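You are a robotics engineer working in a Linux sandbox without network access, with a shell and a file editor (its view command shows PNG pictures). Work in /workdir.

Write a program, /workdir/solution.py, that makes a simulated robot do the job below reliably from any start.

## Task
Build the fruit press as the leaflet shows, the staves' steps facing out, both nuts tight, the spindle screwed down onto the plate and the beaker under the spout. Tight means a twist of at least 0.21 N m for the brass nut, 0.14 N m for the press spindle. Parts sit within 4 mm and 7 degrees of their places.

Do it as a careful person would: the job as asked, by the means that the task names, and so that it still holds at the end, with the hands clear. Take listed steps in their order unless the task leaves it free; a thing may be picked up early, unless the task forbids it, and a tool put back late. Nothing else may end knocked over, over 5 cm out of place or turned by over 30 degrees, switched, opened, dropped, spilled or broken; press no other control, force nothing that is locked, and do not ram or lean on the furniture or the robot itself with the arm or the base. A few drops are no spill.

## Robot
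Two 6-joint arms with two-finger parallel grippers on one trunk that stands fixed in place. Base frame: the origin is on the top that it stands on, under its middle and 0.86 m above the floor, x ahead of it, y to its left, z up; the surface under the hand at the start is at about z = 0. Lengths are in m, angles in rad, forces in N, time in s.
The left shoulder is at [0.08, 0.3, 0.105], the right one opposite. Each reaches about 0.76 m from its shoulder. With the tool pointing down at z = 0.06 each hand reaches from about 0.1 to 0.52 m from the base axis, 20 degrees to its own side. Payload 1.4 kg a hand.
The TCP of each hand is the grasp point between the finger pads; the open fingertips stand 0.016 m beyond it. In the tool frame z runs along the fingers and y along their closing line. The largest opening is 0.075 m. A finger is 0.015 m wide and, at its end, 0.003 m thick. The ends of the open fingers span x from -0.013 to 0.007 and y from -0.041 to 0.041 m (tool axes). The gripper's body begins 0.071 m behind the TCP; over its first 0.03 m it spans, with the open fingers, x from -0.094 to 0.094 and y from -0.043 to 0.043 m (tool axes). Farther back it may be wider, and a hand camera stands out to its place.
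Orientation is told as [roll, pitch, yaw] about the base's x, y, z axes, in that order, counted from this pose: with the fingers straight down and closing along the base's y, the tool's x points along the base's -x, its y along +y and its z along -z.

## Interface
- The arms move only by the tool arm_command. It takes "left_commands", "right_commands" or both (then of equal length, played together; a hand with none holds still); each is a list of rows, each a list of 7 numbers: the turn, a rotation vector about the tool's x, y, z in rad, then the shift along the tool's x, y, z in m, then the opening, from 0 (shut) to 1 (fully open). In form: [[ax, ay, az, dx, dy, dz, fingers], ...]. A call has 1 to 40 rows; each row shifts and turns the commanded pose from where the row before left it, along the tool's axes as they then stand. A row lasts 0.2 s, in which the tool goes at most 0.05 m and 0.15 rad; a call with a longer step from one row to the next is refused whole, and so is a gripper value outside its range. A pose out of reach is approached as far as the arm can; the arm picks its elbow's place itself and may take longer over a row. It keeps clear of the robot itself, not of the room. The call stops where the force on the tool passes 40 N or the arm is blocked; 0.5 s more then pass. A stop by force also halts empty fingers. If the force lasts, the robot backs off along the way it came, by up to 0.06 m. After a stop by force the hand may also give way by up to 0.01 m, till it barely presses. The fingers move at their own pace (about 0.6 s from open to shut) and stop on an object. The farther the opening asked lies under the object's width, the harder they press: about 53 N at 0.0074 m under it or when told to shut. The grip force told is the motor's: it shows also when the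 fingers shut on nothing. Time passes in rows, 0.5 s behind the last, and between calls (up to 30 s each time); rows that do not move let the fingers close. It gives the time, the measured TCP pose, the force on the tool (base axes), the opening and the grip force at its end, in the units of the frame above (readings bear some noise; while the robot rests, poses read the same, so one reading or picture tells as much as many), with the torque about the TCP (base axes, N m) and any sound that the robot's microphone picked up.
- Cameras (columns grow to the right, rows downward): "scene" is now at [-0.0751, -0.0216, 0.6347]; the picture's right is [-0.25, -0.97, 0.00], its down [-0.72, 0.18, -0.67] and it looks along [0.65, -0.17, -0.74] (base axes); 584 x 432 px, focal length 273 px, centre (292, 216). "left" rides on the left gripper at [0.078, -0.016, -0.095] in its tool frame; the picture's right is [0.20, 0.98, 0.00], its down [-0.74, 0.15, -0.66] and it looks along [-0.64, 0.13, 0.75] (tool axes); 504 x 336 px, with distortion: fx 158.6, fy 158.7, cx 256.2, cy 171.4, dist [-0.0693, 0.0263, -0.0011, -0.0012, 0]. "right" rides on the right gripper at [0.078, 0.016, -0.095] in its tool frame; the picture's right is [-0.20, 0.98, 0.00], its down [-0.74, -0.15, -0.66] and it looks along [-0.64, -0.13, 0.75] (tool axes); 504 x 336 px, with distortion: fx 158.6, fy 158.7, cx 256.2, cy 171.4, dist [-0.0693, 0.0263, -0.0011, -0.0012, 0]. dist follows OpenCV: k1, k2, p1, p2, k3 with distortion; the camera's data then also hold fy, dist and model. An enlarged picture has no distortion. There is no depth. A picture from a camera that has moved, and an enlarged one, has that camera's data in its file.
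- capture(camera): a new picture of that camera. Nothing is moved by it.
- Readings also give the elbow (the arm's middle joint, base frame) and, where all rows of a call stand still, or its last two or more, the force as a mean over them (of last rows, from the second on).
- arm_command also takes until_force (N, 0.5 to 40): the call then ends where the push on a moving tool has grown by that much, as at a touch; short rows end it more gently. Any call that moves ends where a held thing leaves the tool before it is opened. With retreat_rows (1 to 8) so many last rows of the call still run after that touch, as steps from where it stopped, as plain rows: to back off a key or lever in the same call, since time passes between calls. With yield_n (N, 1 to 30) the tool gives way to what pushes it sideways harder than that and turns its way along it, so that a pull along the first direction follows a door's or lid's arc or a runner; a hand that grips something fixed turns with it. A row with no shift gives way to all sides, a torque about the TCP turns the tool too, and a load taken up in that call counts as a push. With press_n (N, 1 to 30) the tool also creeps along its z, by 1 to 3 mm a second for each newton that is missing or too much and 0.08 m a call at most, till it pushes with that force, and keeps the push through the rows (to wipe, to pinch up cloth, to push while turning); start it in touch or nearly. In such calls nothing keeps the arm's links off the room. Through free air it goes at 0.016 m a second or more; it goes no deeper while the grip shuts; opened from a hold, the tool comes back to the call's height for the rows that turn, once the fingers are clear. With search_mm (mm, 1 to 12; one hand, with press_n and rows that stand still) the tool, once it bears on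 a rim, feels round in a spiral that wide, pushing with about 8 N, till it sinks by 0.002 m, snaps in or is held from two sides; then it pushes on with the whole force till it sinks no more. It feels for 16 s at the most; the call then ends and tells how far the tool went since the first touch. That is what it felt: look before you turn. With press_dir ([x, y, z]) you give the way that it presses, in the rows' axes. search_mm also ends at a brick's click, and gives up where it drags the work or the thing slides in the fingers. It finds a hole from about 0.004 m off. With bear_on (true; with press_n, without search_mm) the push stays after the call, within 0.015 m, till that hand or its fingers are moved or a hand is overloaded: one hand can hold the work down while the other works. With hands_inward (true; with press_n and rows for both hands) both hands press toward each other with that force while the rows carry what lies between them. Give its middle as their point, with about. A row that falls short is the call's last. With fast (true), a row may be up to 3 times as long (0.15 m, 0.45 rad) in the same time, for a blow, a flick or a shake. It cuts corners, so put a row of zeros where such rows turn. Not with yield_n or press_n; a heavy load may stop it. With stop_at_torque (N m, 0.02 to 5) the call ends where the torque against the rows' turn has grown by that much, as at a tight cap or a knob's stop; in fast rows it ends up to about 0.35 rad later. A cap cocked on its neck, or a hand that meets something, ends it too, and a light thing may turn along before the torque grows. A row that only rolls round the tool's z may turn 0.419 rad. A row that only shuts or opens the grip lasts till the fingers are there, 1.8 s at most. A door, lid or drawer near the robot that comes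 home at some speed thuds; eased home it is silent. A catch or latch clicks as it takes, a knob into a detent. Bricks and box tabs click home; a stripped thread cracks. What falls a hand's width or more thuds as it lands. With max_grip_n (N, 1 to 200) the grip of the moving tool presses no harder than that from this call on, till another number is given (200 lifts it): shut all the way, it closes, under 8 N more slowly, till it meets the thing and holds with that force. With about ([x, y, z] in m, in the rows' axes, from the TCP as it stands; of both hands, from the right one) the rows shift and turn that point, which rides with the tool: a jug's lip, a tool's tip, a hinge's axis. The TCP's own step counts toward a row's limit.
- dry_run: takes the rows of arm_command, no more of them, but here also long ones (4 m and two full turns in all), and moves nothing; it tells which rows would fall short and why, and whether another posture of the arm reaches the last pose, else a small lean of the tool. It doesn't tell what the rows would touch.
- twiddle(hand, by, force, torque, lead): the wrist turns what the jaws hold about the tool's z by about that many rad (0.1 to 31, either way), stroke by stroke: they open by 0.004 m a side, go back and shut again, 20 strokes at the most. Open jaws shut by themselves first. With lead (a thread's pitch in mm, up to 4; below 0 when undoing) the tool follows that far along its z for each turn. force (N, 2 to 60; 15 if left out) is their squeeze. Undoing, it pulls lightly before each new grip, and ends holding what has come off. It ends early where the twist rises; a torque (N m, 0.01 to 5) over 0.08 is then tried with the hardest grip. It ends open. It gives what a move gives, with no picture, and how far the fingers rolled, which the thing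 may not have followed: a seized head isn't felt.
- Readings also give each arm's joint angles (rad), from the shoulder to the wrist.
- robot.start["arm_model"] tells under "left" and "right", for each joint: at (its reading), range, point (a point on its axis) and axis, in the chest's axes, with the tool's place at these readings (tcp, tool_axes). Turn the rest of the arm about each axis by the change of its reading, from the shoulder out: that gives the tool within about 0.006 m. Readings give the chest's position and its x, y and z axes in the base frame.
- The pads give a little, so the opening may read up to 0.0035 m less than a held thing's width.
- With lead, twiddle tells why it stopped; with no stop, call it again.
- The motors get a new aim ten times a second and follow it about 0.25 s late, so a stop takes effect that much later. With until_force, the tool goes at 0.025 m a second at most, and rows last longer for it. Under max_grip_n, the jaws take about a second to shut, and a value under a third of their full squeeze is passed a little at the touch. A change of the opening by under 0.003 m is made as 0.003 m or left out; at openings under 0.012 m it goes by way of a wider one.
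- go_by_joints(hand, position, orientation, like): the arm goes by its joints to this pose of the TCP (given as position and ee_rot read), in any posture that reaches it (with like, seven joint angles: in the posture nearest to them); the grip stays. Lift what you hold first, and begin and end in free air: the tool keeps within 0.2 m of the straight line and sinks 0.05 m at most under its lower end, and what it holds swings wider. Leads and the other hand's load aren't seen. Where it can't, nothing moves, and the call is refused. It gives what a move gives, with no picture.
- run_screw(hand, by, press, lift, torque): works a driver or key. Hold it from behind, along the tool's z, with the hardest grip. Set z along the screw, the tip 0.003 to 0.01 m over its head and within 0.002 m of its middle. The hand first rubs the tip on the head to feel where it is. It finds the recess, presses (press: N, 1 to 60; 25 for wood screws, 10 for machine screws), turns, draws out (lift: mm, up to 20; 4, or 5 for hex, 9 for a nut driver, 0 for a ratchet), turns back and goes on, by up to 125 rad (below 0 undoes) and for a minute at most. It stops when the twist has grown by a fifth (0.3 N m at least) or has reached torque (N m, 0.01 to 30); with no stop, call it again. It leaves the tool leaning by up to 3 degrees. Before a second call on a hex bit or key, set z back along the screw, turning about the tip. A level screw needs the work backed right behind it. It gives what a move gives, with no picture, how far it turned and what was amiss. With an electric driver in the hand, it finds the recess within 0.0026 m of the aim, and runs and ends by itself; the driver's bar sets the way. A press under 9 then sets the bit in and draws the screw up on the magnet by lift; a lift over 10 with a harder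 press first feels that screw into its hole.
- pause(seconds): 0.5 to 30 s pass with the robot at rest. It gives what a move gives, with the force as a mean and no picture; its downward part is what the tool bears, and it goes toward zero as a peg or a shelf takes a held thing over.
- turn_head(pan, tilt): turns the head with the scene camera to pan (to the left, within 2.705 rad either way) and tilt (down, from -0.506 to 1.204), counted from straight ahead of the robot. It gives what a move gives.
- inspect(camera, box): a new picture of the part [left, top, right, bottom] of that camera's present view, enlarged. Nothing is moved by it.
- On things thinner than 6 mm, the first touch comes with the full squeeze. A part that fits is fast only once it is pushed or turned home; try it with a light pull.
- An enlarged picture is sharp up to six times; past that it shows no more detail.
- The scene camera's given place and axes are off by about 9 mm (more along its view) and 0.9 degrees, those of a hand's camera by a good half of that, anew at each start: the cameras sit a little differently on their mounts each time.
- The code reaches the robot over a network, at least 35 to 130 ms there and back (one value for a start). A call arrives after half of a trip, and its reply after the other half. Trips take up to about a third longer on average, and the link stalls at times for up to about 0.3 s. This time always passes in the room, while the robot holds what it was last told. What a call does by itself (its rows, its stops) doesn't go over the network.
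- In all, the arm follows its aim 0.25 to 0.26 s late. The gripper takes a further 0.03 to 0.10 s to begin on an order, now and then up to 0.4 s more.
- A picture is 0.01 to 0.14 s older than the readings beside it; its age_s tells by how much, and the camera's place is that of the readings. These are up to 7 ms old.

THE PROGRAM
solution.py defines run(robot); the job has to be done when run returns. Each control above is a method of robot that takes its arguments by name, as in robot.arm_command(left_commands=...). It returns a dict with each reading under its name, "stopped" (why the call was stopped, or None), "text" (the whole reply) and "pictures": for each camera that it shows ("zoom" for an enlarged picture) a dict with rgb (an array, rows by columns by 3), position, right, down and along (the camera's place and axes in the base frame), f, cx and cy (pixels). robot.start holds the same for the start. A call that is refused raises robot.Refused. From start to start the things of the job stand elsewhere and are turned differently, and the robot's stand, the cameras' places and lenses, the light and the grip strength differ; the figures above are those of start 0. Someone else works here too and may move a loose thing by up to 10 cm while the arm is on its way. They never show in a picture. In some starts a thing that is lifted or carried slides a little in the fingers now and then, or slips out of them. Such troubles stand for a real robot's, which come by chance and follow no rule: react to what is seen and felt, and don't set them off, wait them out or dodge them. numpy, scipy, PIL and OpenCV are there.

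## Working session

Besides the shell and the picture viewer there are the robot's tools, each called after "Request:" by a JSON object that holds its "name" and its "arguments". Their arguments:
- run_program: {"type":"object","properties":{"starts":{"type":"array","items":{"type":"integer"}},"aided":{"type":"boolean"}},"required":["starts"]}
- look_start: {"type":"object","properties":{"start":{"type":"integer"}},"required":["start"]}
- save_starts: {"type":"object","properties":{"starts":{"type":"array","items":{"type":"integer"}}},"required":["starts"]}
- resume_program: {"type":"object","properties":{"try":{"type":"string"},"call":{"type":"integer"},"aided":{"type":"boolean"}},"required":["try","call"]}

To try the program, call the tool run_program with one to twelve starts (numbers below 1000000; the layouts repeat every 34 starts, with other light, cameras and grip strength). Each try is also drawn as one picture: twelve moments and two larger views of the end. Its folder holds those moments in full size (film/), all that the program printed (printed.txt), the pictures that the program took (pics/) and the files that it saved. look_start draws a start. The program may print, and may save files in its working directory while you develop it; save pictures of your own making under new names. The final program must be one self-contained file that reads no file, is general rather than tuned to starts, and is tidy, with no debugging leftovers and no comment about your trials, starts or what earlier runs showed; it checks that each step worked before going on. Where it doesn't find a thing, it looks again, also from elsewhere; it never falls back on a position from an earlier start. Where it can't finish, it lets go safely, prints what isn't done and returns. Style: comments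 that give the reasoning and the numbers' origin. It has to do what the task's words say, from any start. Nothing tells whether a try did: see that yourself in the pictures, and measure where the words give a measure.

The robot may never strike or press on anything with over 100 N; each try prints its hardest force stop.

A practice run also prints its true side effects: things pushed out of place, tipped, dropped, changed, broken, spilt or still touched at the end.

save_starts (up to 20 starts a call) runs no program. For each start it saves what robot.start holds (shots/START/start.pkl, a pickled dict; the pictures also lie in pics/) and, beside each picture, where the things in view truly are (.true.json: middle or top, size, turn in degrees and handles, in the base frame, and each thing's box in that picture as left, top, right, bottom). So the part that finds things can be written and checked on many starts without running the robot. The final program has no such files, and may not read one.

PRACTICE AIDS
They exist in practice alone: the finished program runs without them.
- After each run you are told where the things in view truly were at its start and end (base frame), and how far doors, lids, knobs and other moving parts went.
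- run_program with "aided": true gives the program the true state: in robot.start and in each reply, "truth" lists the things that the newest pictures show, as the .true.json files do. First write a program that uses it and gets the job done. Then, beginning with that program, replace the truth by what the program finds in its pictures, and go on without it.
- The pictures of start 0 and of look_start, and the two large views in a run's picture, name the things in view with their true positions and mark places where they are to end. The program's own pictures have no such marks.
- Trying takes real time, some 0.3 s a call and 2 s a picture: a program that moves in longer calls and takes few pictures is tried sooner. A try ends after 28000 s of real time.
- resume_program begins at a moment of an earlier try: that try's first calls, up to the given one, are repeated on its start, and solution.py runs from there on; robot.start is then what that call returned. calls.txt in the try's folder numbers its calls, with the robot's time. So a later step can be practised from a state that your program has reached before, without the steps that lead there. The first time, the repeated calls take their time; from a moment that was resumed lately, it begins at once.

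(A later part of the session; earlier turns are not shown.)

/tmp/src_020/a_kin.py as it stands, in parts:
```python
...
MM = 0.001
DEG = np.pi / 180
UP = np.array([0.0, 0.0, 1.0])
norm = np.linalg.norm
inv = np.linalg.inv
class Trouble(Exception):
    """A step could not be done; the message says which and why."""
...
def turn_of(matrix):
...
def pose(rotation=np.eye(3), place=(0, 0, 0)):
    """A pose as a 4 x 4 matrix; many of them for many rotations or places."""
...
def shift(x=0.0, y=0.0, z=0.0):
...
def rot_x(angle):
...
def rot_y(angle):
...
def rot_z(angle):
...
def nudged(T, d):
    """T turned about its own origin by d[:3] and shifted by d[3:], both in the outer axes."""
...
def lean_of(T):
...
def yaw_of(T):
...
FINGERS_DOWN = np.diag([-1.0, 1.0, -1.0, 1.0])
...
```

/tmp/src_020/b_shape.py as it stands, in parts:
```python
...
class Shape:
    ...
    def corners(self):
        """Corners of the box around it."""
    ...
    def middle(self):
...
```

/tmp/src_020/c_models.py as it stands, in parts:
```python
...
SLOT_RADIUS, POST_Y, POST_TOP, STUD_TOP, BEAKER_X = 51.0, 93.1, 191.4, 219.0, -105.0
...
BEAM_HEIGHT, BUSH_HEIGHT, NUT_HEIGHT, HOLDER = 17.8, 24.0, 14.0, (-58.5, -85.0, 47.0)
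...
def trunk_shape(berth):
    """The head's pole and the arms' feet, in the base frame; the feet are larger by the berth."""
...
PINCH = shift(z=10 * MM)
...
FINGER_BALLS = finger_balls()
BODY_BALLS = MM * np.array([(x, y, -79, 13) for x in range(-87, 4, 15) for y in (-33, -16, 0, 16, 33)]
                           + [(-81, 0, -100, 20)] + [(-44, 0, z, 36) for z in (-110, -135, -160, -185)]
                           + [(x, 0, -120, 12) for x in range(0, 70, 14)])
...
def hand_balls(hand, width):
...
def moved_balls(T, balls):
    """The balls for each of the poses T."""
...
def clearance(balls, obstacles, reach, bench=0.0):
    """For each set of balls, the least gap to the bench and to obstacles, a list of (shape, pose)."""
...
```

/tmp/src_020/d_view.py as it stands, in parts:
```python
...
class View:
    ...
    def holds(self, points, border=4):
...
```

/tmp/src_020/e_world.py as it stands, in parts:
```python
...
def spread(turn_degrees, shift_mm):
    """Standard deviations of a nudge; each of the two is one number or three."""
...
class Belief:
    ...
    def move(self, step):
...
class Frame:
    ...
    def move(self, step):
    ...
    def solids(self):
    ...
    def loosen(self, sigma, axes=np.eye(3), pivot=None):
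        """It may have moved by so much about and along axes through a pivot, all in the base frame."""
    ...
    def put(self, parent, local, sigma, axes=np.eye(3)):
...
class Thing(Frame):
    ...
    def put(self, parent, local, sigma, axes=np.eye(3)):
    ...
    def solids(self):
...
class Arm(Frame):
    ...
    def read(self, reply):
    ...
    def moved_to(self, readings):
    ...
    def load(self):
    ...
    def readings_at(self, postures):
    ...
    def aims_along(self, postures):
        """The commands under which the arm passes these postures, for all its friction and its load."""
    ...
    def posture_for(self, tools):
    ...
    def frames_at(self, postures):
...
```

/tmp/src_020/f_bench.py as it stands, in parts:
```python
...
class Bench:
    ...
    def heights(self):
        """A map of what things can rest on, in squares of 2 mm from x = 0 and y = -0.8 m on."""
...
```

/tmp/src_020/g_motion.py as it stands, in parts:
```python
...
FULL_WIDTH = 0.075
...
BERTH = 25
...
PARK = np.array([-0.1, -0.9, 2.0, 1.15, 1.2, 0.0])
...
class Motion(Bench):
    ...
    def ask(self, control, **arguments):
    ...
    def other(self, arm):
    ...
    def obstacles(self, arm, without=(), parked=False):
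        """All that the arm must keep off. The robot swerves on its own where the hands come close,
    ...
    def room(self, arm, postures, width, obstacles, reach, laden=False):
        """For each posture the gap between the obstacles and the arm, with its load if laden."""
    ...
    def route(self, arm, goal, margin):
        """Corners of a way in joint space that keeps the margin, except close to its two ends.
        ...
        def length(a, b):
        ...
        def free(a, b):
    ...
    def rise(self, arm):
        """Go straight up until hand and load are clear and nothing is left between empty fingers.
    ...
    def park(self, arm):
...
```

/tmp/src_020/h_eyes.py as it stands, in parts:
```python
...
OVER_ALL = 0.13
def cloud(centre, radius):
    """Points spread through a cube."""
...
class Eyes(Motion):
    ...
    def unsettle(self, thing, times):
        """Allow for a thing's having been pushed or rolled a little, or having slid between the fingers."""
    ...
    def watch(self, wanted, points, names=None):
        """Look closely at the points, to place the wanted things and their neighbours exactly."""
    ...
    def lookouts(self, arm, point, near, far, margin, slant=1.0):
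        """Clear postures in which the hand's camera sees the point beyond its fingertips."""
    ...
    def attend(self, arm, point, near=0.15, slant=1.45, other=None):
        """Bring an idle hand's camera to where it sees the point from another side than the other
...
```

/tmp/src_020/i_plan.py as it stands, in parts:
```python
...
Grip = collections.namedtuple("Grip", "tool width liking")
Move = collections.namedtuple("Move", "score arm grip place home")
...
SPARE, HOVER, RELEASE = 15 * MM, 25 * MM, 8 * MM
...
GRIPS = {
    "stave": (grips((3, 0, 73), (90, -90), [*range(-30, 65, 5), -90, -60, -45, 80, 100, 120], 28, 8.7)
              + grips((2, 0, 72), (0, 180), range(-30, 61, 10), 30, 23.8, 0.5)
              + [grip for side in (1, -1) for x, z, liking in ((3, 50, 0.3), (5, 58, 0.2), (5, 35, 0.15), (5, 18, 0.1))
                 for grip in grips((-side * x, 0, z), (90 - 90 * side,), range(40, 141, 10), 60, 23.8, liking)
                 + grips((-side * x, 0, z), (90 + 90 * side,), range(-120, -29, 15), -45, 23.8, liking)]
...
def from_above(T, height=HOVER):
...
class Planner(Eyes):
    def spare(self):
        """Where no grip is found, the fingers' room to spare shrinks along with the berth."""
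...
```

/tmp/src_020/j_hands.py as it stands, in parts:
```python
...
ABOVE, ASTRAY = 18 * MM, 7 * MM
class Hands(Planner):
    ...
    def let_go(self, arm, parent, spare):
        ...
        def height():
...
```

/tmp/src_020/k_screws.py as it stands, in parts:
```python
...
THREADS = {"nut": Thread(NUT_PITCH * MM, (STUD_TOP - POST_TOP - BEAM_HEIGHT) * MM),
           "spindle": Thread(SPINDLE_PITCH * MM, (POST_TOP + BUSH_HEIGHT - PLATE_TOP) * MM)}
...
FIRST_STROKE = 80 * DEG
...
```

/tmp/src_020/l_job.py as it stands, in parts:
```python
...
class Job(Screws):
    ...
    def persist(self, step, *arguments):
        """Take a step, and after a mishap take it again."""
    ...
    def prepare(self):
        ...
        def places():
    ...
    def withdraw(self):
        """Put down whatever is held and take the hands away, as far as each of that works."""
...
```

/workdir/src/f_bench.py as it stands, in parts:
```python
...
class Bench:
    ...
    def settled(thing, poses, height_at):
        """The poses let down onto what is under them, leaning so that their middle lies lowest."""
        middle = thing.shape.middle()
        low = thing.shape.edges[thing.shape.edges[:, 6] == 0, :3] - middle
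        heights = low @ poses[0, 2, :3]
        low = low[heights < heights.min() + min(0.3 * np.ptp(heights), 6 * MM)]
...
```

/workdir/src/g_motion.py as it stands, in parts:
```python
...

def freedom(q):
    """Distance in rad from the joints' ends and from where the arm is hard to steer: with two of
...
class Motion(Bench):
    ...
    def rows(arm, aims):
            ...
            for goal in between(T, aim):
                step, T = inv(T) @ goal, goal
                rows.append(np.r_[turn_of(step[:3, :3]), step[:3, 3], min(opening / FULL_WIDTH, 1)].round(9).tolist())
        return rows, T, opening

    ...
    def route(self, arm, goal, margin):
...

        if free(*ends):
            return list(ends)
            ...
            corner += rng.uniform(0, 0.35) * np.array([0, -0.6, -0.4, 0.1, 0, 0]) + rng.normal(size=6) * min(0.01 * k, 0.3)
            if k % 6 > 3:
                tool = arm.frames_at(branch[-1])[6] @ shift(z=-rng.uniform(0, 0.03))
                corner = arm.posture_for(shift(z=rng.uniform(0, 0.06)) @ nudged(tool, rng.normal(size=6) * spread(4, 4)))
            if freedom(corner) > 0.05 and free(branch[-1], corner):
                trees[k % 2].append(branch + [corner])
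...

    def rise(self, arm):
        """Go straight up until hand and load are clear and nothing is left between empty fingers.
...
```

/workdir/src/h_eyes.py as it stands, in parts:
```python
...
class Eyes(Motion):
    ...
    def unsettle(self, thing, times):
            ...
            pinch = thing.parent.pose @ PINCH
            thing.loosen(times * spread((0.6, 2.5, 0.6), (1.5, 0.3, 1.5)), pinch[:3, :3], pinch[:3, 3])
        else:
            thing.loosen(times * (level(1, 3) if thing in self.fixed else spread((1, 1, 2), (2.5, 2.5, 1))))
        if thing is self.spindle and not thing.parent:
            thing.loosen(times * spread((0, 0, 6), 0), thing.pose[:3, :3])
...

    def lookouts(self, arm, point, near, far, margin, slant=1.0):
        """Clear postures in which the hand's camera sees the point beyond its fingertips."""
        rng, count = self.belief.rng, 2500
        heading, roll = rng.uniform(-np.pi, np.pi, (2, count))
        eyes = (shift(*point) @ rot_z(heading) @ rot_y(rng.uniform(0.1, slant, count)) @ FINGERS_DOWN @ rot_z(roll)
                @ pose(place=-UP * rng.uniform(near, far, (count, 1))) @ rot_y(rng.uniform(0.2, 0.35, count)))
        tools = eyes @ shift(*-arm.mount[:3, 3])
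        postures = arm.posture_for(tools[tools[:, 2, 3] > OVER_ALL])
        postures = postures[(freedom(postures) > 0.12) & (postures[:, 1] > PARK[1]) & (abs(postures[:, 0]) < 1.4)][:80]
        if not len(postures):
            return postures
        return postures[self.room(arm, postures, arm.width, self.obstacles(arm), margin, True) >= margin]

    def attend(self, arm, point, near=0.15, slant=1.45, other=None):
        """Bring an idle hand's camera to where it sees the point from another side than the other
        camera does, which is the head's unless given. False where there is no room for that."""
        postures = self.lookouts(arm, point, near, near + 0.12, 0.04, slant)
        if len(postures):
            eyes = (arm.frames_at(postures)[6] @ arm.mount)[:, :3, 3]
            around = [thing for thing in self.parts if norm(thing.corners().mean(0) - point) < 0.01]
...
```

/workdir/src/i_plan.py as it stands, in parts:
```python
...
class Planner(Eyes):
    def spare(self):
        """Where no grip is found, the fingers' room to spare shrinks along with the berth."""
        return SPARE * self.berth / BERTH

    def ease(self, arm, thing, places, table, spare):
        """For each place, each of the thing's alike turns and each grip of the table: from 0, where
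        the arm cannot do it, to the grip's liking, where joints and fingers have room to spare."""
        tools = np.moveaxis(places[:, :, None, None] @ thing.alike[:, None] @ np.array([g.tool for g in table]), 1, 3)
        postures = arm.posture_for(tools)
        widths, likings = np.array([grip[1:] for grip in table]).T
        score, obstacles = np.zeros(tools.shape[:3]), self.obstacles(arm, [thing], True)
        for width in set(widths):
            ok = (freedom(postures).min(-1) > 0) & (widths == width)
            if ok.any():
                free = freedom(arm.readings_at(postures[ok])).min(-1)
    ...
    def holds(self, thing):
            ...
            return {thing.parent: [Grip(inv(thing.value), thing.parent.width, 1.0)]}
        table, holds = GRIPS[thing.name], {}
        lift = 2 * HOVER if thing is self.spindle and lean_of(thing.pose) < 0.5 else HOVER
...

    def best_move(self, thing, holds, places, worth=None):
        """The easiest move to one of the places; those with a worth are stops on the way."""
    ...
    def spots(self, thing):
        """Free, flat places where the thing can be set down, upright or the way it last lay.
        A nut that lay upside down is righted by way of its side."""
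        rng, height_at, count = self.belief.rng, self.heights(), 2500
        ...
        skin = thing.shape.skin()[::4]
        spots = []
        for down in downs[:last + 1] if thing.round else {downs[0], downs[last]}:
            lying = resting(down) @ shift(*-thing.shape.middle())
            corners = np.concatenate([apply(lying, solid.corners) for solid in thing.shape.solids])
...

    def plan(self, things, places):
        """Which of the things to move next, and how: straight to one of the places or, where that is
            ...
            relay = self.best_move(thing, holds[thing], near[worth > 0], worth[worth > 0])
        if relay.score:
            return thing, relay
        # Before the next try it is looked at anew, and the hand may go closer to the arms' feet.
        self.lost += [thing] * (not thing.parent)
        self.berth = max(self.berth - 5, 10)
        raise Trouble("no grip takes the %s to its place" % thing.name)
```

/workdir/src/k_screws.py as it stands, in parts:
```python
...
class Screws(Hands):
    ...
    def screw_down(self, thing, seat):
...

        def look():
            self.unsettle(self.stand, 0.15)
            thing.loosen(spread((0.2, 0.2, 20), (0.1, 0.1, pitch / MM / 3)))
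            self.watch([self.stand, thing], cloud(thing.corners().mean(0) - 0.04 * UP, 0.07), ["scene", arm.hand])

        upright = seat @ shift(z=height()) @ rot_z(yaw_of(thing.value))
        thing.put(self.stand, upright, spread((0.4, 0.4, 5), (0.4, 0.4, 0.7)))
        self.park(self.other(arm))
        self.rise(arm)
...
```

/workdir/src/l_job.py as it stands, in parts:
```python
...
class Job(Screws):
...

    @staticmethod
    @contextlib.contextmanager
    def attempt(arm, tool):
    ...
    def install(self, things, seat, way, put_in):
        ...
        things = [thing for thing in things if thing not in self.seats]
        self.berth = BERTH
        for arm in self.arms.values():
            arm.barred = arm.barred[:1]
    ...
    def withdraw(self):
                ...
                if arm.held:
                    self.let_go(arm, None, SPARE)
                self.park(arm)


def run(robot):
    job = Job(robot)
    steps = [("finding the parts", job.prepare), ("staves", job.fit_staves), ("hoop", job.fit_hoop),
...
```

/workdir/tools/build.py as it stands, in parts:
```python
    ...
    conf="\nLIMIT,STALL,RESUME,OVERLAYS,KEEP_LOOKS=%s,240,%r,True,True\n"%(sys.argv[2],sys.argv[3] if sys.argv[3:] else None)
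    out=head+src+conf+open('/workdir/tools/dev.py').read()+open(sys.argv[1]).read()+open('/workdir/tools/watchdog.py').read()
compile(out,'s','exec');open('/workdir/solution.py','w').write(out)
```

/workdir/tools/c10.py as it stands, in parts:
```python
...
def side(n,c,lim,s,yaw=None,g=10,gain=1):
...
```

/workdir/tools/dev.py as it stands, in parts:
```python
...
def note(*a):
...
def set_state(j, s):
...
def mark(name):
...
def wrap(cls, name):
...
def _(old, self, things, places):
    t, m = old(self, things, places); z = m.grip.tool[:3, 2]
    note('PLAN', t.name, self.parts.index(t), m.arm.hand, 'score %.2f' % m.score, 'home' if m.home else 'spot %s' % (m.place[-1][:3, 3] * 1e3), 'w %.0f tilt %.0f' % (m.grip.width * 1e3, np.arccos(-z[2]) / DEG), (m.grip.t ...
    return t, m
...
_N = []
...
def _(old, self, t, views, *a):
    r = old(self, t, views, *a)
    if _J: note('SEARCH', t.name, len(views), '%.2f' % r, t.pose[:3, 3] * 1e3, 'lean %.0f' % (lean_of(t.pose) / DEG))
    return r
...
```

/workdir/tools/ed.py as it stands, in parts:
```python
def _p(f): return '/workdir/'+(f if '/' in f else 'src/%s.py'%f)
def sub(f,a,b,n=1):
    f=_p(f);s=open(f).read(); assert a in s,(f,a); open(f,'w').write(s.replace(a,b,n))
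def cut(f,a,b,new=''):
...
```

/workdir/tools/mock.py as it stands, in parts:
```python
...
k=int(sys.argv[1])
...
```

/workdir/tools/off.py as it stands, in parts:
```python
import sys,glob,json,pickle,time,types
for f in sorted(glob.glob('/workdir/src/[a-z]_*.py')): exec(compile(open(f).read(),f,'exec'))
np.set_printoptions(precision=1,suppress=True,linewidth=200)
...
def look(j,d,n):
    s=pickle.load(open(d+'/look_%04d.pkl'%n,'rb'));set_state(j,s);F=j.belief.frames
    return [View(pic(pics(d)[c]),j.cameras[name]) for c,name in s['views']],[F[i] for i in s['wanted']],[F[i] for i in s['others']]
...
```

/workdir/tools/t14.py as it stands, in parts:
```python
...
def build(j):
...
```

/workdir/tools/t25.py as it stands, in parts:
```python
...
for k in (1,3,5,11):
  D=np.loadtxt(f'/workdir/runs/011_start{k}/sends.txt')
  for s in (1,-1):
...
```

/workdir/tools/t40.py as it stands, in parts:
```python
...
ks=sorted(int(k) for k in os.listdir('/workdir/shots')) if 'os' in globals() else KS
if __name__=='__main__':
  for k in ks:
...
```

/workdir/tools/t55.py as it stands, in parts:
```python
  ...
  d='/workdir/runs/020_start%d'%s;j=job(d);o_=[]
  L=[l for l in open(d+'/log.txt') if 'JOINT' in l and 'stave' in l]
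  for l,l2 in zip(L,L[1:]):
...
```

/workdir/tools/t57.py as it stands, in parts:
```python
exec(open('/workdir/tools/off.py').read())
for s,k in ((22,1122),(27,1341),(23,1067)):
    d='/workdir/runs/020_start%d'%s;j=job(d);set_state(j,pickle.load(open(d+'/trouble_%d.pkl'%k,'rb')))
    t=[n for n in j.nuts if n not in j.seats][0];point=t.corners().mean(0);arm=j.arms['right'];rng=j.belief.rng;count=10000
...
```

```bash
cd /workdir && python - <<'E'
exec(open('tools/ed.py').read())
# lookouts
cut('h_eyes','    def lookouts(','    def attend(','''    def lookouts(self, arm, point, near, far, margin, slant=1.0):
        """Clear postures in which the hand's camera sees the point beyond its fingertips or, as it
        must close to the arm's own foot, to one side of them."""
        rng = self.belief.rng
        for aside, count in ((0, 2500), (0.6, 10000)):
            heading, roll = rng.uniform(-np.pi, np.pi, (2, count))
            eyes = (shift(*point) @ rot_z(heading) @ rot_y(rng.uniform(0.1, slant, count)) @ FINGERS_DOWN @ rot_z(roll)
                    @ pose(place=-UP * rng.uniform(near, far, (count, 1)))
                    @ rot_x(rng.uniform(-aside, aside, count)) @ rot_y(rng.uniform(0.2, 0.35, count)))
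            tools = eyes @ shift(*-arm.mount[:3, 3])
            q = arm.posture_for(tools[tools[:, 2, 3] > OVER_ALL])
            q = q[(freedom(q) > 0.12) & (q[:, 1] > PARK[1]) & (abs(q[:, 0]) < 1.4)][:80]
            if len(q):
                q = q[self.room(arm, q, arm.width, self.obstacles(arm), margin, True) >= margin]
            if len(q) > 2:
                break
        return q

''')
sub('f_bench','''        middle = thing.shape.middle()
        low = thing.shape.edges[thing.shape.edges[:, 6] == 0, :3] - middle
''','''        middle, edges = thing.shape.middle(), thing.shape.edges
        low = np.r_[edges[edges[:, 6] == 0, :3], thing.shape.solids[0].corners] - middle
''')
# planner
cut('i_plan','    def spare(self):','    def ease(','''    def spare(self):
        """In a cramped place, the fingers' room to spare shrinks along with the berth."""
        return SPARE * max(self.berth / BERTH, 0.4)

    def varied(self, thing):
        """More grips, for cramped places. They lean a little otherwise and take the part up to 6 mm
        nearer the fingers' flared edge and 2 mm nearer their tips, which leaves it 3 mm of pad."""
        ranges = (0, -8 * DEG, 0, -MM), (15 * DEG * thing.round, 8 * DEG, 6 * MM, 2 * MM)
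        return [Grip(rot_z(spin) @ grip.tool @ PINCH @ rot_y(lean) @ shift(aside, 0, -short) @ inv(PINCH),
                     grip.width, grip.liking * (1 - 40 * aside - 80 * abs(short)))
                for grip in GRIPS[thing.name] for spin, lean, aside, short in self.belief.rng.uniform(*ranges, (16, 4))]

''')
cut('i_plan','        table, holds = GRIPS[thing.name], {}','    def best_move','''        cramped, holds = self.berth < BERTH, {}
        table = self.varied(thing) if cramped else GRIPS[thing.name]
        lift = 2 * HOVER if thing is self.spindle and lean_of(thing.pose) < 0.5 else HOVER
        for arm in self.arms.values():
            ease = self.ease(arm, thing, from_above(thing.pose, lift)[None], table, self.spare())[0].T
            holds[arm] = [Grip(thing.alike[e.argmax()] @ grip.tool, grip.width, e.max())
                          for grip, e in zip(table, ease) if e.any()]
            if cramped:
                some = sorted(holds[arm], key=lambda grip: -grip.liking * self.belief.rng.uniform(0.5, 1))[:50]
                holds[arm] = [grip for grip in some if self.allows(arm, from_above(thing.pose @ grip.tool), grip.width)]
        return holds

''')
sub('i_plan','''        A nut that lay upside down is righted by way of its side."""''','''        A nut that lay upside down is righted by way of its side; at need it is let go a little tipped."""''')
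sub('i_plan','''        spots = []
        for down in downs[:last + 1] if thing.round else {downs[0], downs[last]}:
''','''        downs = downs[:last + 1] if thing.round else list({downs[0], downs[last]})
        spots = []
        for down in downs + [(0.3, 0, -1)] * (thing in self.nuts and self.berth < BERTH):
''')
sub('i_plan','    def plan(self, things, places):','    def choose(self, things, places):')
cut('i_plan','''        if relay.score:
            return thing, relay
''',None,'''        return thing, relay

    def plan(self, things, places):
        """Choose a move with the usual room for the hand; where none is any good, make do with less."""
        choices = []
        for berth in (BERTH, 18, 11, 5):
            self.berth = berth
            choices.append((berth, *self.choose(things, places)))
            if choices[-1][2].score > 0.05:
                break
        self.berth, thing, move = max(choices, key=lambda choice: choice[2].score * (choice[0] + 10))
        if not move.score:
            self.lost += [thing] * (not thing.parent)
            raise Trouble("no grip takes the %s to its place" % thing.name)
        return thing, move


''')
sub('l_job','''        self.berth = BERTH
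''','')
sub('g_motion','''    @staticmethod
    def guided(''','''    def allows(self, arm, tools, width):
        """Whether the robot, which keeps clear of itself, would take the tool through these poses."""
        self.park(self.other(arm))
        postures = arm.posture_for(tools)
        aims = [arm.aim, *arm.aims_along(np.r_[np.linspace(arm.posture, postures[0], 6)[1:], postures[1:]])]
        rows = [row(A, B, width + 0.01) for A, B in zip(aims, aims[1:])]
        return self.ask("dry_run", **{arm.hand + "_commands": rows})["every row is in reach"]

    @staticmethod
    def guided(''')
sub('g_motion','''                step, T = inv(T) @ goal, goal
                rows.append(np.r_[turn_of(step[:3, :3]), step[:3, 3], min(opening / FULL_WIDTH, 1)].round(9).tolist())
''','''                rows.append(row(T, goal, opening))
                T = goal
''')
sub('g_motion','''def freedom(q):''','''def row(A, B, opening):
    step = inv(A) @ B
    return np.r_[turn_of(step[:3, :3]), step[:3, 3], min(opening / FULL_WIDTH, 1)].round(9).tolist()


def freedom(q):''')
sub('j_hands','''        self.let_go(arm, None, SPARE)
        self.watch([thing], thing.corners(), ["scene", arm.hand])
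''','''        self.let_go(arm, None, SPARE)
        if 5 * DEG < lean_of(place[-1]) < 30 * DEG:
            self.lost.append(thing)
        else:
            self.watch([thing], thing.corners(), ["scene", arm.hand])
''')
E
python - <<'E'
import pickle,collections
D=pickle.load(open('/workdir/runs/016_start0/dry.pkl','rb'))
print(collections.Counter((tuple(k[:25] for k in e[4]),str(e[4].get('every row is in reach'))) for e in D))
E
cat tools/mock.py | head -70
```

```text
Counter({(('stopped', 'text', 'every row is in reach'), ''): 646, (('stopped', 'text', 'right hand would fall sho'), 'None'): 187, (('stopped', 'text', 'left hand would fall shor'), 'None'): 69})
"""Runs solution.py against a crude stand-in to catch plain errors (pictures are blank; fits are faked)."""
import sys,os,pickle,types,numpy as np,time
os.makedirs('/tmp/mock',exist_ok=True);os.chdir('/tmp/mock');os.system('rm -f /tmp/mock/*')
S={};exec(compile(open('/workdir/solution.py').read(),'/workdir/solution.py','exec'),S);globals().update({k:v for k,v in S.items() if k[:2]!='__'})
k=int(sys.argv[1])
sys.path.insert(0,'/workdir/tools');import t1
B,V,d=t1.survey(k,False);wide=t1.pic([f for f in sorted(t1.glob.glob(d+'/pics/*.png')) if '/000_' not in f][0])
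class R:
    class Refused(Exception): pass
    def __init__(s):
        s.start=pickle.load(open(f'/workdir/shots/{k}/start.pkl','rb'));s.T={h:read_pose(s.start,h) for h in SIDE};s.w={h:.075 for h in SIDE};s.t=0
    def reply(s):
        r=dict(s.start,text='',time=s.t,pictures={})
        for h,T in s.T.items():
            q=inverse(h,T);r.update({h+'_position':T[:3,3],h+'_ee_rot':Rotation.from_matrix((T@FINGERS_DOWN)[:3,:3]).as_euler('xyz'),h+'_joint angles':np.insert(q,2,0),h+'_width':s.w[h],h+'_mean force':[0,0,0]})
        return r
    def arm_command(s,**o):
        for h in SIDE:
            rows=o.get(h+'_commands',[]);assert len(rows)<=40
            for r in rows:
                assert norm(r[:3])<=.15 and norm(r[3:6])<=.05 and 0<=r[6]<=1,r
                s.T[h]=s.T[h]@pose(turn(r[:3]),r[3:6]);s.w[h]=r[6]*.075 or s.least;s.t+=.2
                if joint_room(inverse(h,s.T[h]))<0: print('LIMIT',inverse(h,s.T[h]))
        s.t+=.5;return s.reply()
    def go_by_joints(s,hand,position,orientation,like):
        assert len(like)==7;s.T[hand]=read_pose({hand+'_position':position,hand+'_ee_rot':orientation},hand);return s.reply()
    def pause(s,**o): return s.reply()
    turn_head=dry_run=pause
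    def capture(s,**o): return dict(pictures=dict(scene=wide))
    def inspect(s,camera,box):
        if camera=='scene': p=wide
        else:
            p=dict(s.start['pictures'][camera]);C=s.T[camera]@inv(read_pose(s.start,camera))@camera_pose(p);p.update(position=C[:3,3],right=C[:3,0],down=C[:3,1],along=C[:3,2])
        H,W=p['rgb'].shape[:2];assert 0<=box[0]<box[2]<=W and 0<=box[1]<box[3]<=H,box;z=W/(box[2]-box[0]);im=np.zeros((H,W,3),'f4')
        p=dict(p,f=p['f']*z,cx=(p['cx']-box[0])*z,cy=(p['cy']-box[1])*z)
        if camera=='scene':
            u,v=np.meshgrid(np.arange(W),np.arange(H));X=np.stack([(u-p['cx']+.5)/p['f'],(v-p['cy']+.5)/p['f'],0*u+1],-1)
            for w in V: im=np.where(w.holds(X,1)[...,None],sample(w.smooth,w.pixels(X)),im)
        return dict(pictures=dict(zoom=dict(p,rgb=im)))
S['Eyes'].confirm=lambda *a,**k:[]
_ex=S['Eyes'].examine
def ex(j,t,h):
    T=t.pose;_ex(j,t,h);t.put(None,T,spread(0,0));return True
S['Eyes'].examine=ex
S['Job'].sits=lambda j,t,seat,*a:t.found and norm((inv(j.stand.pose@seat)@t.pose)[:3,3])<.035
def shut(j,arm,thing,width,force=0):
    j.robot._r.least=width-.001;j.send(arm,[0.0])
S['Hands'].shut=shut
_t=S['Screws'].tighten
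S['Screws'].tighten=lambda j,a,t,s:(_t(j,a,t,.1),True)[1]
_s=S['Screws'].start_thread
def st(j,a,g):
    try: _s(j,a,g)
    except Trouble as e: assert 'catch' in str(e),e
    j.settle(a,j.stand.pose@shift(z=THREADS[a.held.name].length-.003)@g@inv(a.held.value),PINCH,.001)
S['Screws'].start_thread=st
t0=time.time();S['_run'](S['_Robot'](R()));print(time.time()-t0)
```

```bash
cd /workdir && python - <<'E'
exec(open('tools/ed.py').read())
sub('g_motion','''return self.ask("dry_run", **{arm.hand + "_commands": rows})["every row is in reach"]''','''return "fall short" not in self.ask("dry_run", **{arm.hand + "_commands": rows})["text"]''')
cut('g_motion','''        if free(*ends):''','    def rise(','''        def total(way):
            return sum(map(length, way, way[1:]))

        if free(*ends):
            return list(ends)
        trees, ways = [[[ends[0]]], [[ends[1]]]], []
        for k in range(900):
            strictness = strictness if ways else np.interp(k, (200, 700), (1, 0.3))
            branch = trees[k % 2][rng.integers(len(trees[k % 2]))]
            corner = branch[-1] + rng.uniform(0, 0.7) ** 2 * (ends[1 - k % 2] - branch[-1])
            corner += rng.uniform(0, 0.35) * np.array([0, -0.6, -0.4, 0.1, 0, 0])
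            corner += rng.normal(size=6) * min(0.01 * k, 0.3) * (rng.random() if ways else 1)
            promising = all(total([*branch, corner, ends[1 - k % 2]]) < total(way) for way in ways)
            if promising and freedom(corner) > 0.05 and free(branch[-1], corner):
                trees[k % 2].append(branch + [corner])
                rest = min(trees[1 - k % 2], key=lambda other: length(other[-1], corner))
                if free(corner, rest[-1]):
                    way = (branch + [corner] + rest[::-1])[::-1 if k % 2 else 1]
                    for i in range(len(way) - 2, 0, -1):
                        if free(way[i - 1], way[i + 1]):
                            del way[i]
                    ways.append(way)
            # A load should not be swung about, so a shorter way is sought for it for a while.
            if ways and (not arm.held or min(map(total, ways)) < total(ends) + 0.04 + 0.001 * k):
                break
        if not ways:
            raise Trouble("the %s arm finds no clear way" % arm.hand)
        return min(ways, key=total)

''')
sub('k_screws','''        def look():
            self.unsettle(self.stand, 0.15)
            thing.loosen(spread((0.2, 0.2, 20), (0.1, 0.1, pitch / MM / 3)))
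            self.watch([self.stand, thing], cloud(thing.corners().mean(0) - 0.04 * UP, 0.07), ["scene", arm.hand])

        upright = seat @ shift(z=height()) @ rot_z(yaw_of(thing.value))
        thing.put(self.stand, upright, spread((0.4, 0.4, 5), (0.4, 0.4, 0.7)))
''','''        def look():
            # On its thread, the part can only have turned and sunk.
            self.unsettle(self.stand, 0.15)
            upright = seat @ shift(z=height()) @ rot_z(yaw_of(thing.value))
            thing.put(self.stand, upright, spread((0.4, 0.4, 20), (0.4, 0.4, 0.3 + pitch / MM / 3)))
            self.watch([self.stand, thing], cloud(thing.corners().mean(0) - 0.04 * UP, 0.07), ["scene", arm.hand])

''')
sub('h_eyes','''            thing.loosen(times * spread((0.6, 2.5, 0.6), (1.5, 0.3, 1.5)), pinch[:3, :3], pinch[:3, 3])
''','''            thing.loosen(times * spread((0.6, 2.5, 0.6), (1.5, 0.3, 1.5)), pinch[:3, :3], pinch[:3, 3])
        elif thing in self.nuts and thing in self.seats:
            thing.loosen(times * spread(0.2, (0.15, 0.15, 1)))
''')
E
cat > tools/t58.py <<'E'
import sys
src=sys.argv[1]
exec(open('/workdir/tools/off.py').read().replace('/workdir/src/',src+'/'))
import re
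H=[];t0=time.process_time()
for s in (30,31,27,25):
    d='/workdir/runs/020_start%d'%s;j=job(d);L=looks(d)
    S={int(l.split()[0]):np.array(l.split()[1:],float) for l in open(d+'/sends.txt')}
    for l in open(d+'/log.txt'):
        if 'travel<set_down' in l or 'travel<advance' in l:
            n=int(l.split()[0]);k=max(x for x in L if x<n);set_state(j,pickle.load(open(d+'/look_%04d.pkl'%k,'rb')))
            arm=j.arms['left' if S[n][0]>0 else 'right']
            if not arm.held or 'held thing left' in l: continue
            o=j.other(arm);o.moved_to(o.readings_at(PARK));arm.moved_to(S[n][8:14]);g=arm.posture;arm.moved_to(S[n][2:8])
            try: w=j.route(arm,g,.018)
            except Trouble as e: print(s,n,e);continue
            q=np.concatenate([np.linspace(a,b,20) for a,b in zip(w,w[1:])]);T=arm.frames_at(q)[6]
            H.append((T[:,2,3].max()*1e3,norm(np.diff(T[:,:3,3],axis=0),axis=1).sum()*1e3,len(w)))
H=np.array(H);print(src,len(H),'z',np.percentile(H[:,0],(25,50,75,90,100)),'len',np.percentile(H[:,1],(25,50,75,90,100)),np.bincount(H[:,2].astype(int)),'cpu %.0f'%(time.process_time()-t0))
E
export OMP_NUM_THREADS=1; python tools/t58.py /tmp/src_020 & python tools/t58.py /workdir/src & wait
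```

```text
/tmp/src_020 95 z [219.6 273.3 336.4 367.1 495.5] len [ 75.3 115.4 190.3 292.7 422.5] [ 0  0 83 12] cpu 2
/workdir/src 95 z [219.6 270.  331.5 366.8 495.5] len [ 75.3 115.4 180.9 260.4 463.8] [ 0  0 83 12] cpu 2
```

```bash
cd /workdir && python - <<'E'
exec(open('tools/ed.py').read())
sub('g_motion','''            promising = all(''','''            if k % 6 > 3:
                tool = arm.frames_at(branch[-1])[6] @ shift(z=-rng.uniform(0, 0.03))
                corner = arm.posture_for(shift(z=rng.uniform(0, 0.06)) @ nudged(tool, rng.normal(size=6) * spread(4, 4)))
            promising = all(''')
sub('tools/t58.py','arm.moved_to(S[n][2:8])','arm.moved_to(S[max(x for x in S if x<n and S[x][0]==S[n][0])][8:14])')
E
export OMP_NUM_THREADS=1; python tools/t58.py /tmp/src_020 & python tools/t58.py /workdir/src & wait
```

```text
/tmp/src_020 95 z [221.5 315.7 368.6 440.9 578.4] len [ 344.9  482.   649.4  818.7 1175.6] [ 0  0  1 31 45 18] cpu 11
/workdir/src 95 z [226.3 263.1 329.1 369.4 411.6] len [323.4 429.8 504.4 590.9 833.2] [ 0  0  1 35 44 14  1] cpu 37
```

```bash
cd /workdir && cat > tools/t59.py <<'E'
exec(open('/workdir/tools/off.py').read())
def allows(self,arm,tools,width):
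    self.n_dry+=1
    hb=moved_balls(tools,hand_balls(arm.hand,width+.01)).swapaxes(0,1);nf=2*len(FINGER_BALLS)
    g=[clearance(b.reshape(-1,4)+[0,0,1,0],[(trunk_shape(0),shift(z=1))],.1)*1e3 for b in (hb[:nf],hb[nf:])]
    self.g=g
    return g[0]>17 and g[1]>10
Job.allows=allows
def chain(j,t,say=True):
    seat=shift(0,POST_Y*MM,(POST_TOP+BEAM_HEIGHT)*MM);mouth=shift(z=THREADS['nut'].length)
    way=[shift(z=ABOVE)@mouth,*(mouth@rot_z(np.linspace(0,-FIRST_STROKE,5))),mouth];places=j.stand.pose@seat@np.array(way)[None];o=[]
    for step in range(5):
        try:
            j.n_dry=0;t0=time.process_time();_,m=j.plan([t],places);b=j.berth;allows(j,m.arm,from_above(t.pose@m.grip.tool),.028)
            if say: print('  ',m.arm.hand,'b',b,'%.2f'%m.score,'lik %.2f'%m.grip.liking,'dry',j.n_dry,'gaps',np.round(j.g),'dir',(t.pose@m.grip.tool)[:3,2]*100,(m.grip.tool@PINCH)[:3,3]*1e3,end=' ')
            t.down=-t.pose[2,:3];t.put(m.arm,inv(m.grip.tool),spread(0,0));m.arm.held=t;m.arm.width=.028
            try: _,m2=j.plan([t],places)
            finally: m.arm.held=None
        except Trouble as e: o.append('X');break
        if say: print('->',j.berth,'%.2f'%m2.score,m2.home,'lean %.0f'%(lean_of(m2.place[-1])/DEG),'cpu %.0f'%(time.process_time()-t0))
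        o.append(b)
        if m2.home: break
        P=m2.place[-1]
        if 5*DEG<lean_of(P)<30*DEG: P=shift(P[0,3],P[1,3],P[2,3]-.0035)
        t.put(None,P,spread(0,0))
    return o
if __name__=='__main__':
  for r,s,k in [(20,22,1122),(20,27,1341),(20,23,1067),(20,23,1075)][int(sys.argv[1])::2]:
    d='/workdir/runs/0%d_start%d'%(r,s);j=job(d)
    for flat in (0,1):
        set_state(j,pickle.load(open(d+'/trouble_%d.pkl'%k,'rb')))
        t=[n for n in j.nuts if n not in j.seats][0]
        if flat and s!=23: t.put(None,shift(*t.pose[:2,3]),spread(0,0))
        print(s,flat);print(chain(j,t))
E
export OMP_NUM_THREADS=1; python tools/t59.py 0 > /tmp/o0 & python tools/t59.py 1 > /tmp/o1 & wait; cat /tmp/o0 /tmp/o1
```

```text
22 0
   right b 5 0.01 lik 0.01 dry 9 gaps [19. 11.] dir [-51.6  11.5 -84.9] [-3.8  0.8 16.8] -> 25 0.82 False lean 0 cpu 46
   right b 25 0.83 lik 0.97 dry 1 gaps [100. 100.] dir [ 53.  -46.8 -70.7] [-0.  0. 12.] -> 25 0.86 True lean 0 cpu 0
[5, 25]
22 1
   right b 11 0.05 lik 0.05 dry 31 gaps [22. 14.] dir [-54.7   7.4 -83.4] [-2.5  0.3 15.9] -> 25 0.82 False lean 0 cpu 47
   right b 25 0.83 lik 0.97 dry 1 gaps [100. 100.] dir [ 68.3  18.3 -70.7] [-0.  0. 12.] -> 25 0.86 True lean 0 cpu 0
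[11, 25]
23 0
   right b 18 0.09 lik 0.14 dry 25 gaps [49. 12.] dir [ -7.3 -31.4 -94.7] [ 0.3  0.1 12.1] -> 18 0.53 False lean 17 cpu 28
   left b 25 0.74 lik 0.81 dry 1 gaps [100. 100.] dir [-35.4 -61.2 -70.7] [-0.  0. 12.] -> 25 0.90 True lean 0 cpu 0
[18, 25]
23 1
   right b 18 0.07 lik 0.13 dry 25 gaps [46. 15.] dir [ -7.6 -37.  -92.6] [ 0.4  0.1 14.2] -> 18 0.54 False lean 17 cpu 26
   left b 25 0.72 lik 0.80 dry 1 gaps [100. 100.] dir [ 35.4 -61.2 -70.7] [ 0.  0. 12.] -> 25 0.90 True lean 0 cpu 0
[18, 25]
27 0
   right b 18 0.10 lik 0.15 dry 13 gaps [44. 21.] dir [-47.6   9.6 -87.4] [-3.6  1.1 16.1] -> 25 0.67 False lean 0 cpu 19
   left b 25 0.67 lik 0.78 dry 1 gaps [100. 100.] dir [  6.  -70.5 -70.7] [ 0.  0. 12.] -> 25 0.87 True lean 0 cpu 0
[18, 25]
27 1
   right b 18 0.13 lik 0.18 dry 36 gaps [43. 21.] dir [-50.6   2.7 -86.2] [-4.6  0.2 14.5] -> 25 0.65 False lean 0 cpu 27
   right b 25 0.66 lik 0.90 dry 1 gaps [100.  72.] dir [ 69.2 -32.9 -64.3] [ 0.  0. 12.] -> 25 0.73 True lean 0 cpu 0
[18, 25]
23 0
   right b 18 0.10 lik 0.20 dry 24 gaps [56. 19.] dir [-19.5 -28.  -94. ] [-0.2 -0.1 12.1] -> 18 0.49 False lean 17 cpu 26
   left b 25 0.79 lik 0.88 dry 1 gaps [100. 100.] dir [-50.  -50.  -70.7] [-0.  0. 12.] -> 25 0.90 True lean 0 cpu 0
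[18, 25]
23 1
   right b 18 0.09 lik 0.15 dry 30 gaps [41. 15.] dir [ -9.  -41.8 -90.4] [-2.  -1.8 14.6] -> 18 0.59 False lean 17 cpu 27
   left b 25 0.78 lik 0.86 dry 1 gaps [100. 100.] dir [-50.  -50.  -70.7] [-0.  0. 12.] -> 25 0.90 True lean 0 cpu 0
[18, 25]
```

```bash
cd /workdir && python - <<'E'
exec(open('tools/ed.py').read())
sub('i_plan','''        for width in set(widths):
            ok = (freedom(postures).min(-1) > 0) & (widths == width)
''','''        heights = tools[..., 2, :] @ np.c_[arm.mount[:, 3], np.r_[BODY_BALLS[2, :3], 1]]
        possible = (freedom(postures).min(-1) > 0) & (heights.min((-1, -2)) > 0.01)
        for width in set(widths):
            ok = possible & (widths == width)
''')
sub('tools/build.py',',240,',',600,')
open('exp/nut.py','w').write('''
@wrap(Planner, 'best_move')
def _(old, self, thing, holds, places, worth=None):
    return Move(0.0, None, None, None, False) if worth is None else old(self, thing, holds, places, worth)
def run(robot):
    j = Job(robot); j.prepare()
    seat = shift(0, POST_Y * MM, (POST_TOP + BEAM_HEIGHT) * MM); mouth = shift(z=THREADS['nut'].length)
    for t in j.nuts:
        _N.clear()
        try:
            print(np.round(t.pose[:2, 3] * 1e3), round(lean_of(t.pose) / DEG), end=' ')
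            j.persist(j.advance, [t], seat, [shift(z=ABOVE) @ mouth, mouth], None); j.persist(j.review, [t])
            print(''.join(_N), np.round(t.pose[:3, 3] * 1e3), round(lean_of(t.pose) / DEG))
        except Trouble as e: print('FAIL', e); j.withdraw()
    mark('end')
''')
open('tools/dev.py','a').write('''@wrap(Motion, 'allows')
def _(old, self, arm, tools, width):
    r = old(self, arm, tools, width); hb = moved_balls(tools, hand_balls(arm.hand, width + .01)).swapaxes(0, 1); nf = 2 * len(FINGER_BALLS)
    note('   DRY', self.berth, int(r), *['%.0f' % (clearance(b.reshape(-1, 4) + [0, 0, 1, 0], [(trunk_shape(0), shift(z=1))], .1) * 1e3) for b in (hb[:nf], hb[nf:])]); return r
''')
sub('tools/dev.py',"note('PLAN', t.name,","_N.append('b%d,' % self.berth * (self.berth < BERTH)); note('PLAN', self.berth, t.name,")
E
python tools/build.py exp/nut.py 1500 && time OMP_NUM_THREADS=1 timeout 570 python tools/mock.py 1 | tail -4
```

```text
   
[ 166. -158.] 4 PD [ 208. -129.  -14.] 0
[ 118. -144.] 3 PD [448.   9. -26.] 0
67.7514545917511
real	1m14.783s
user	1m14.110s
sys	0m0.365s
```

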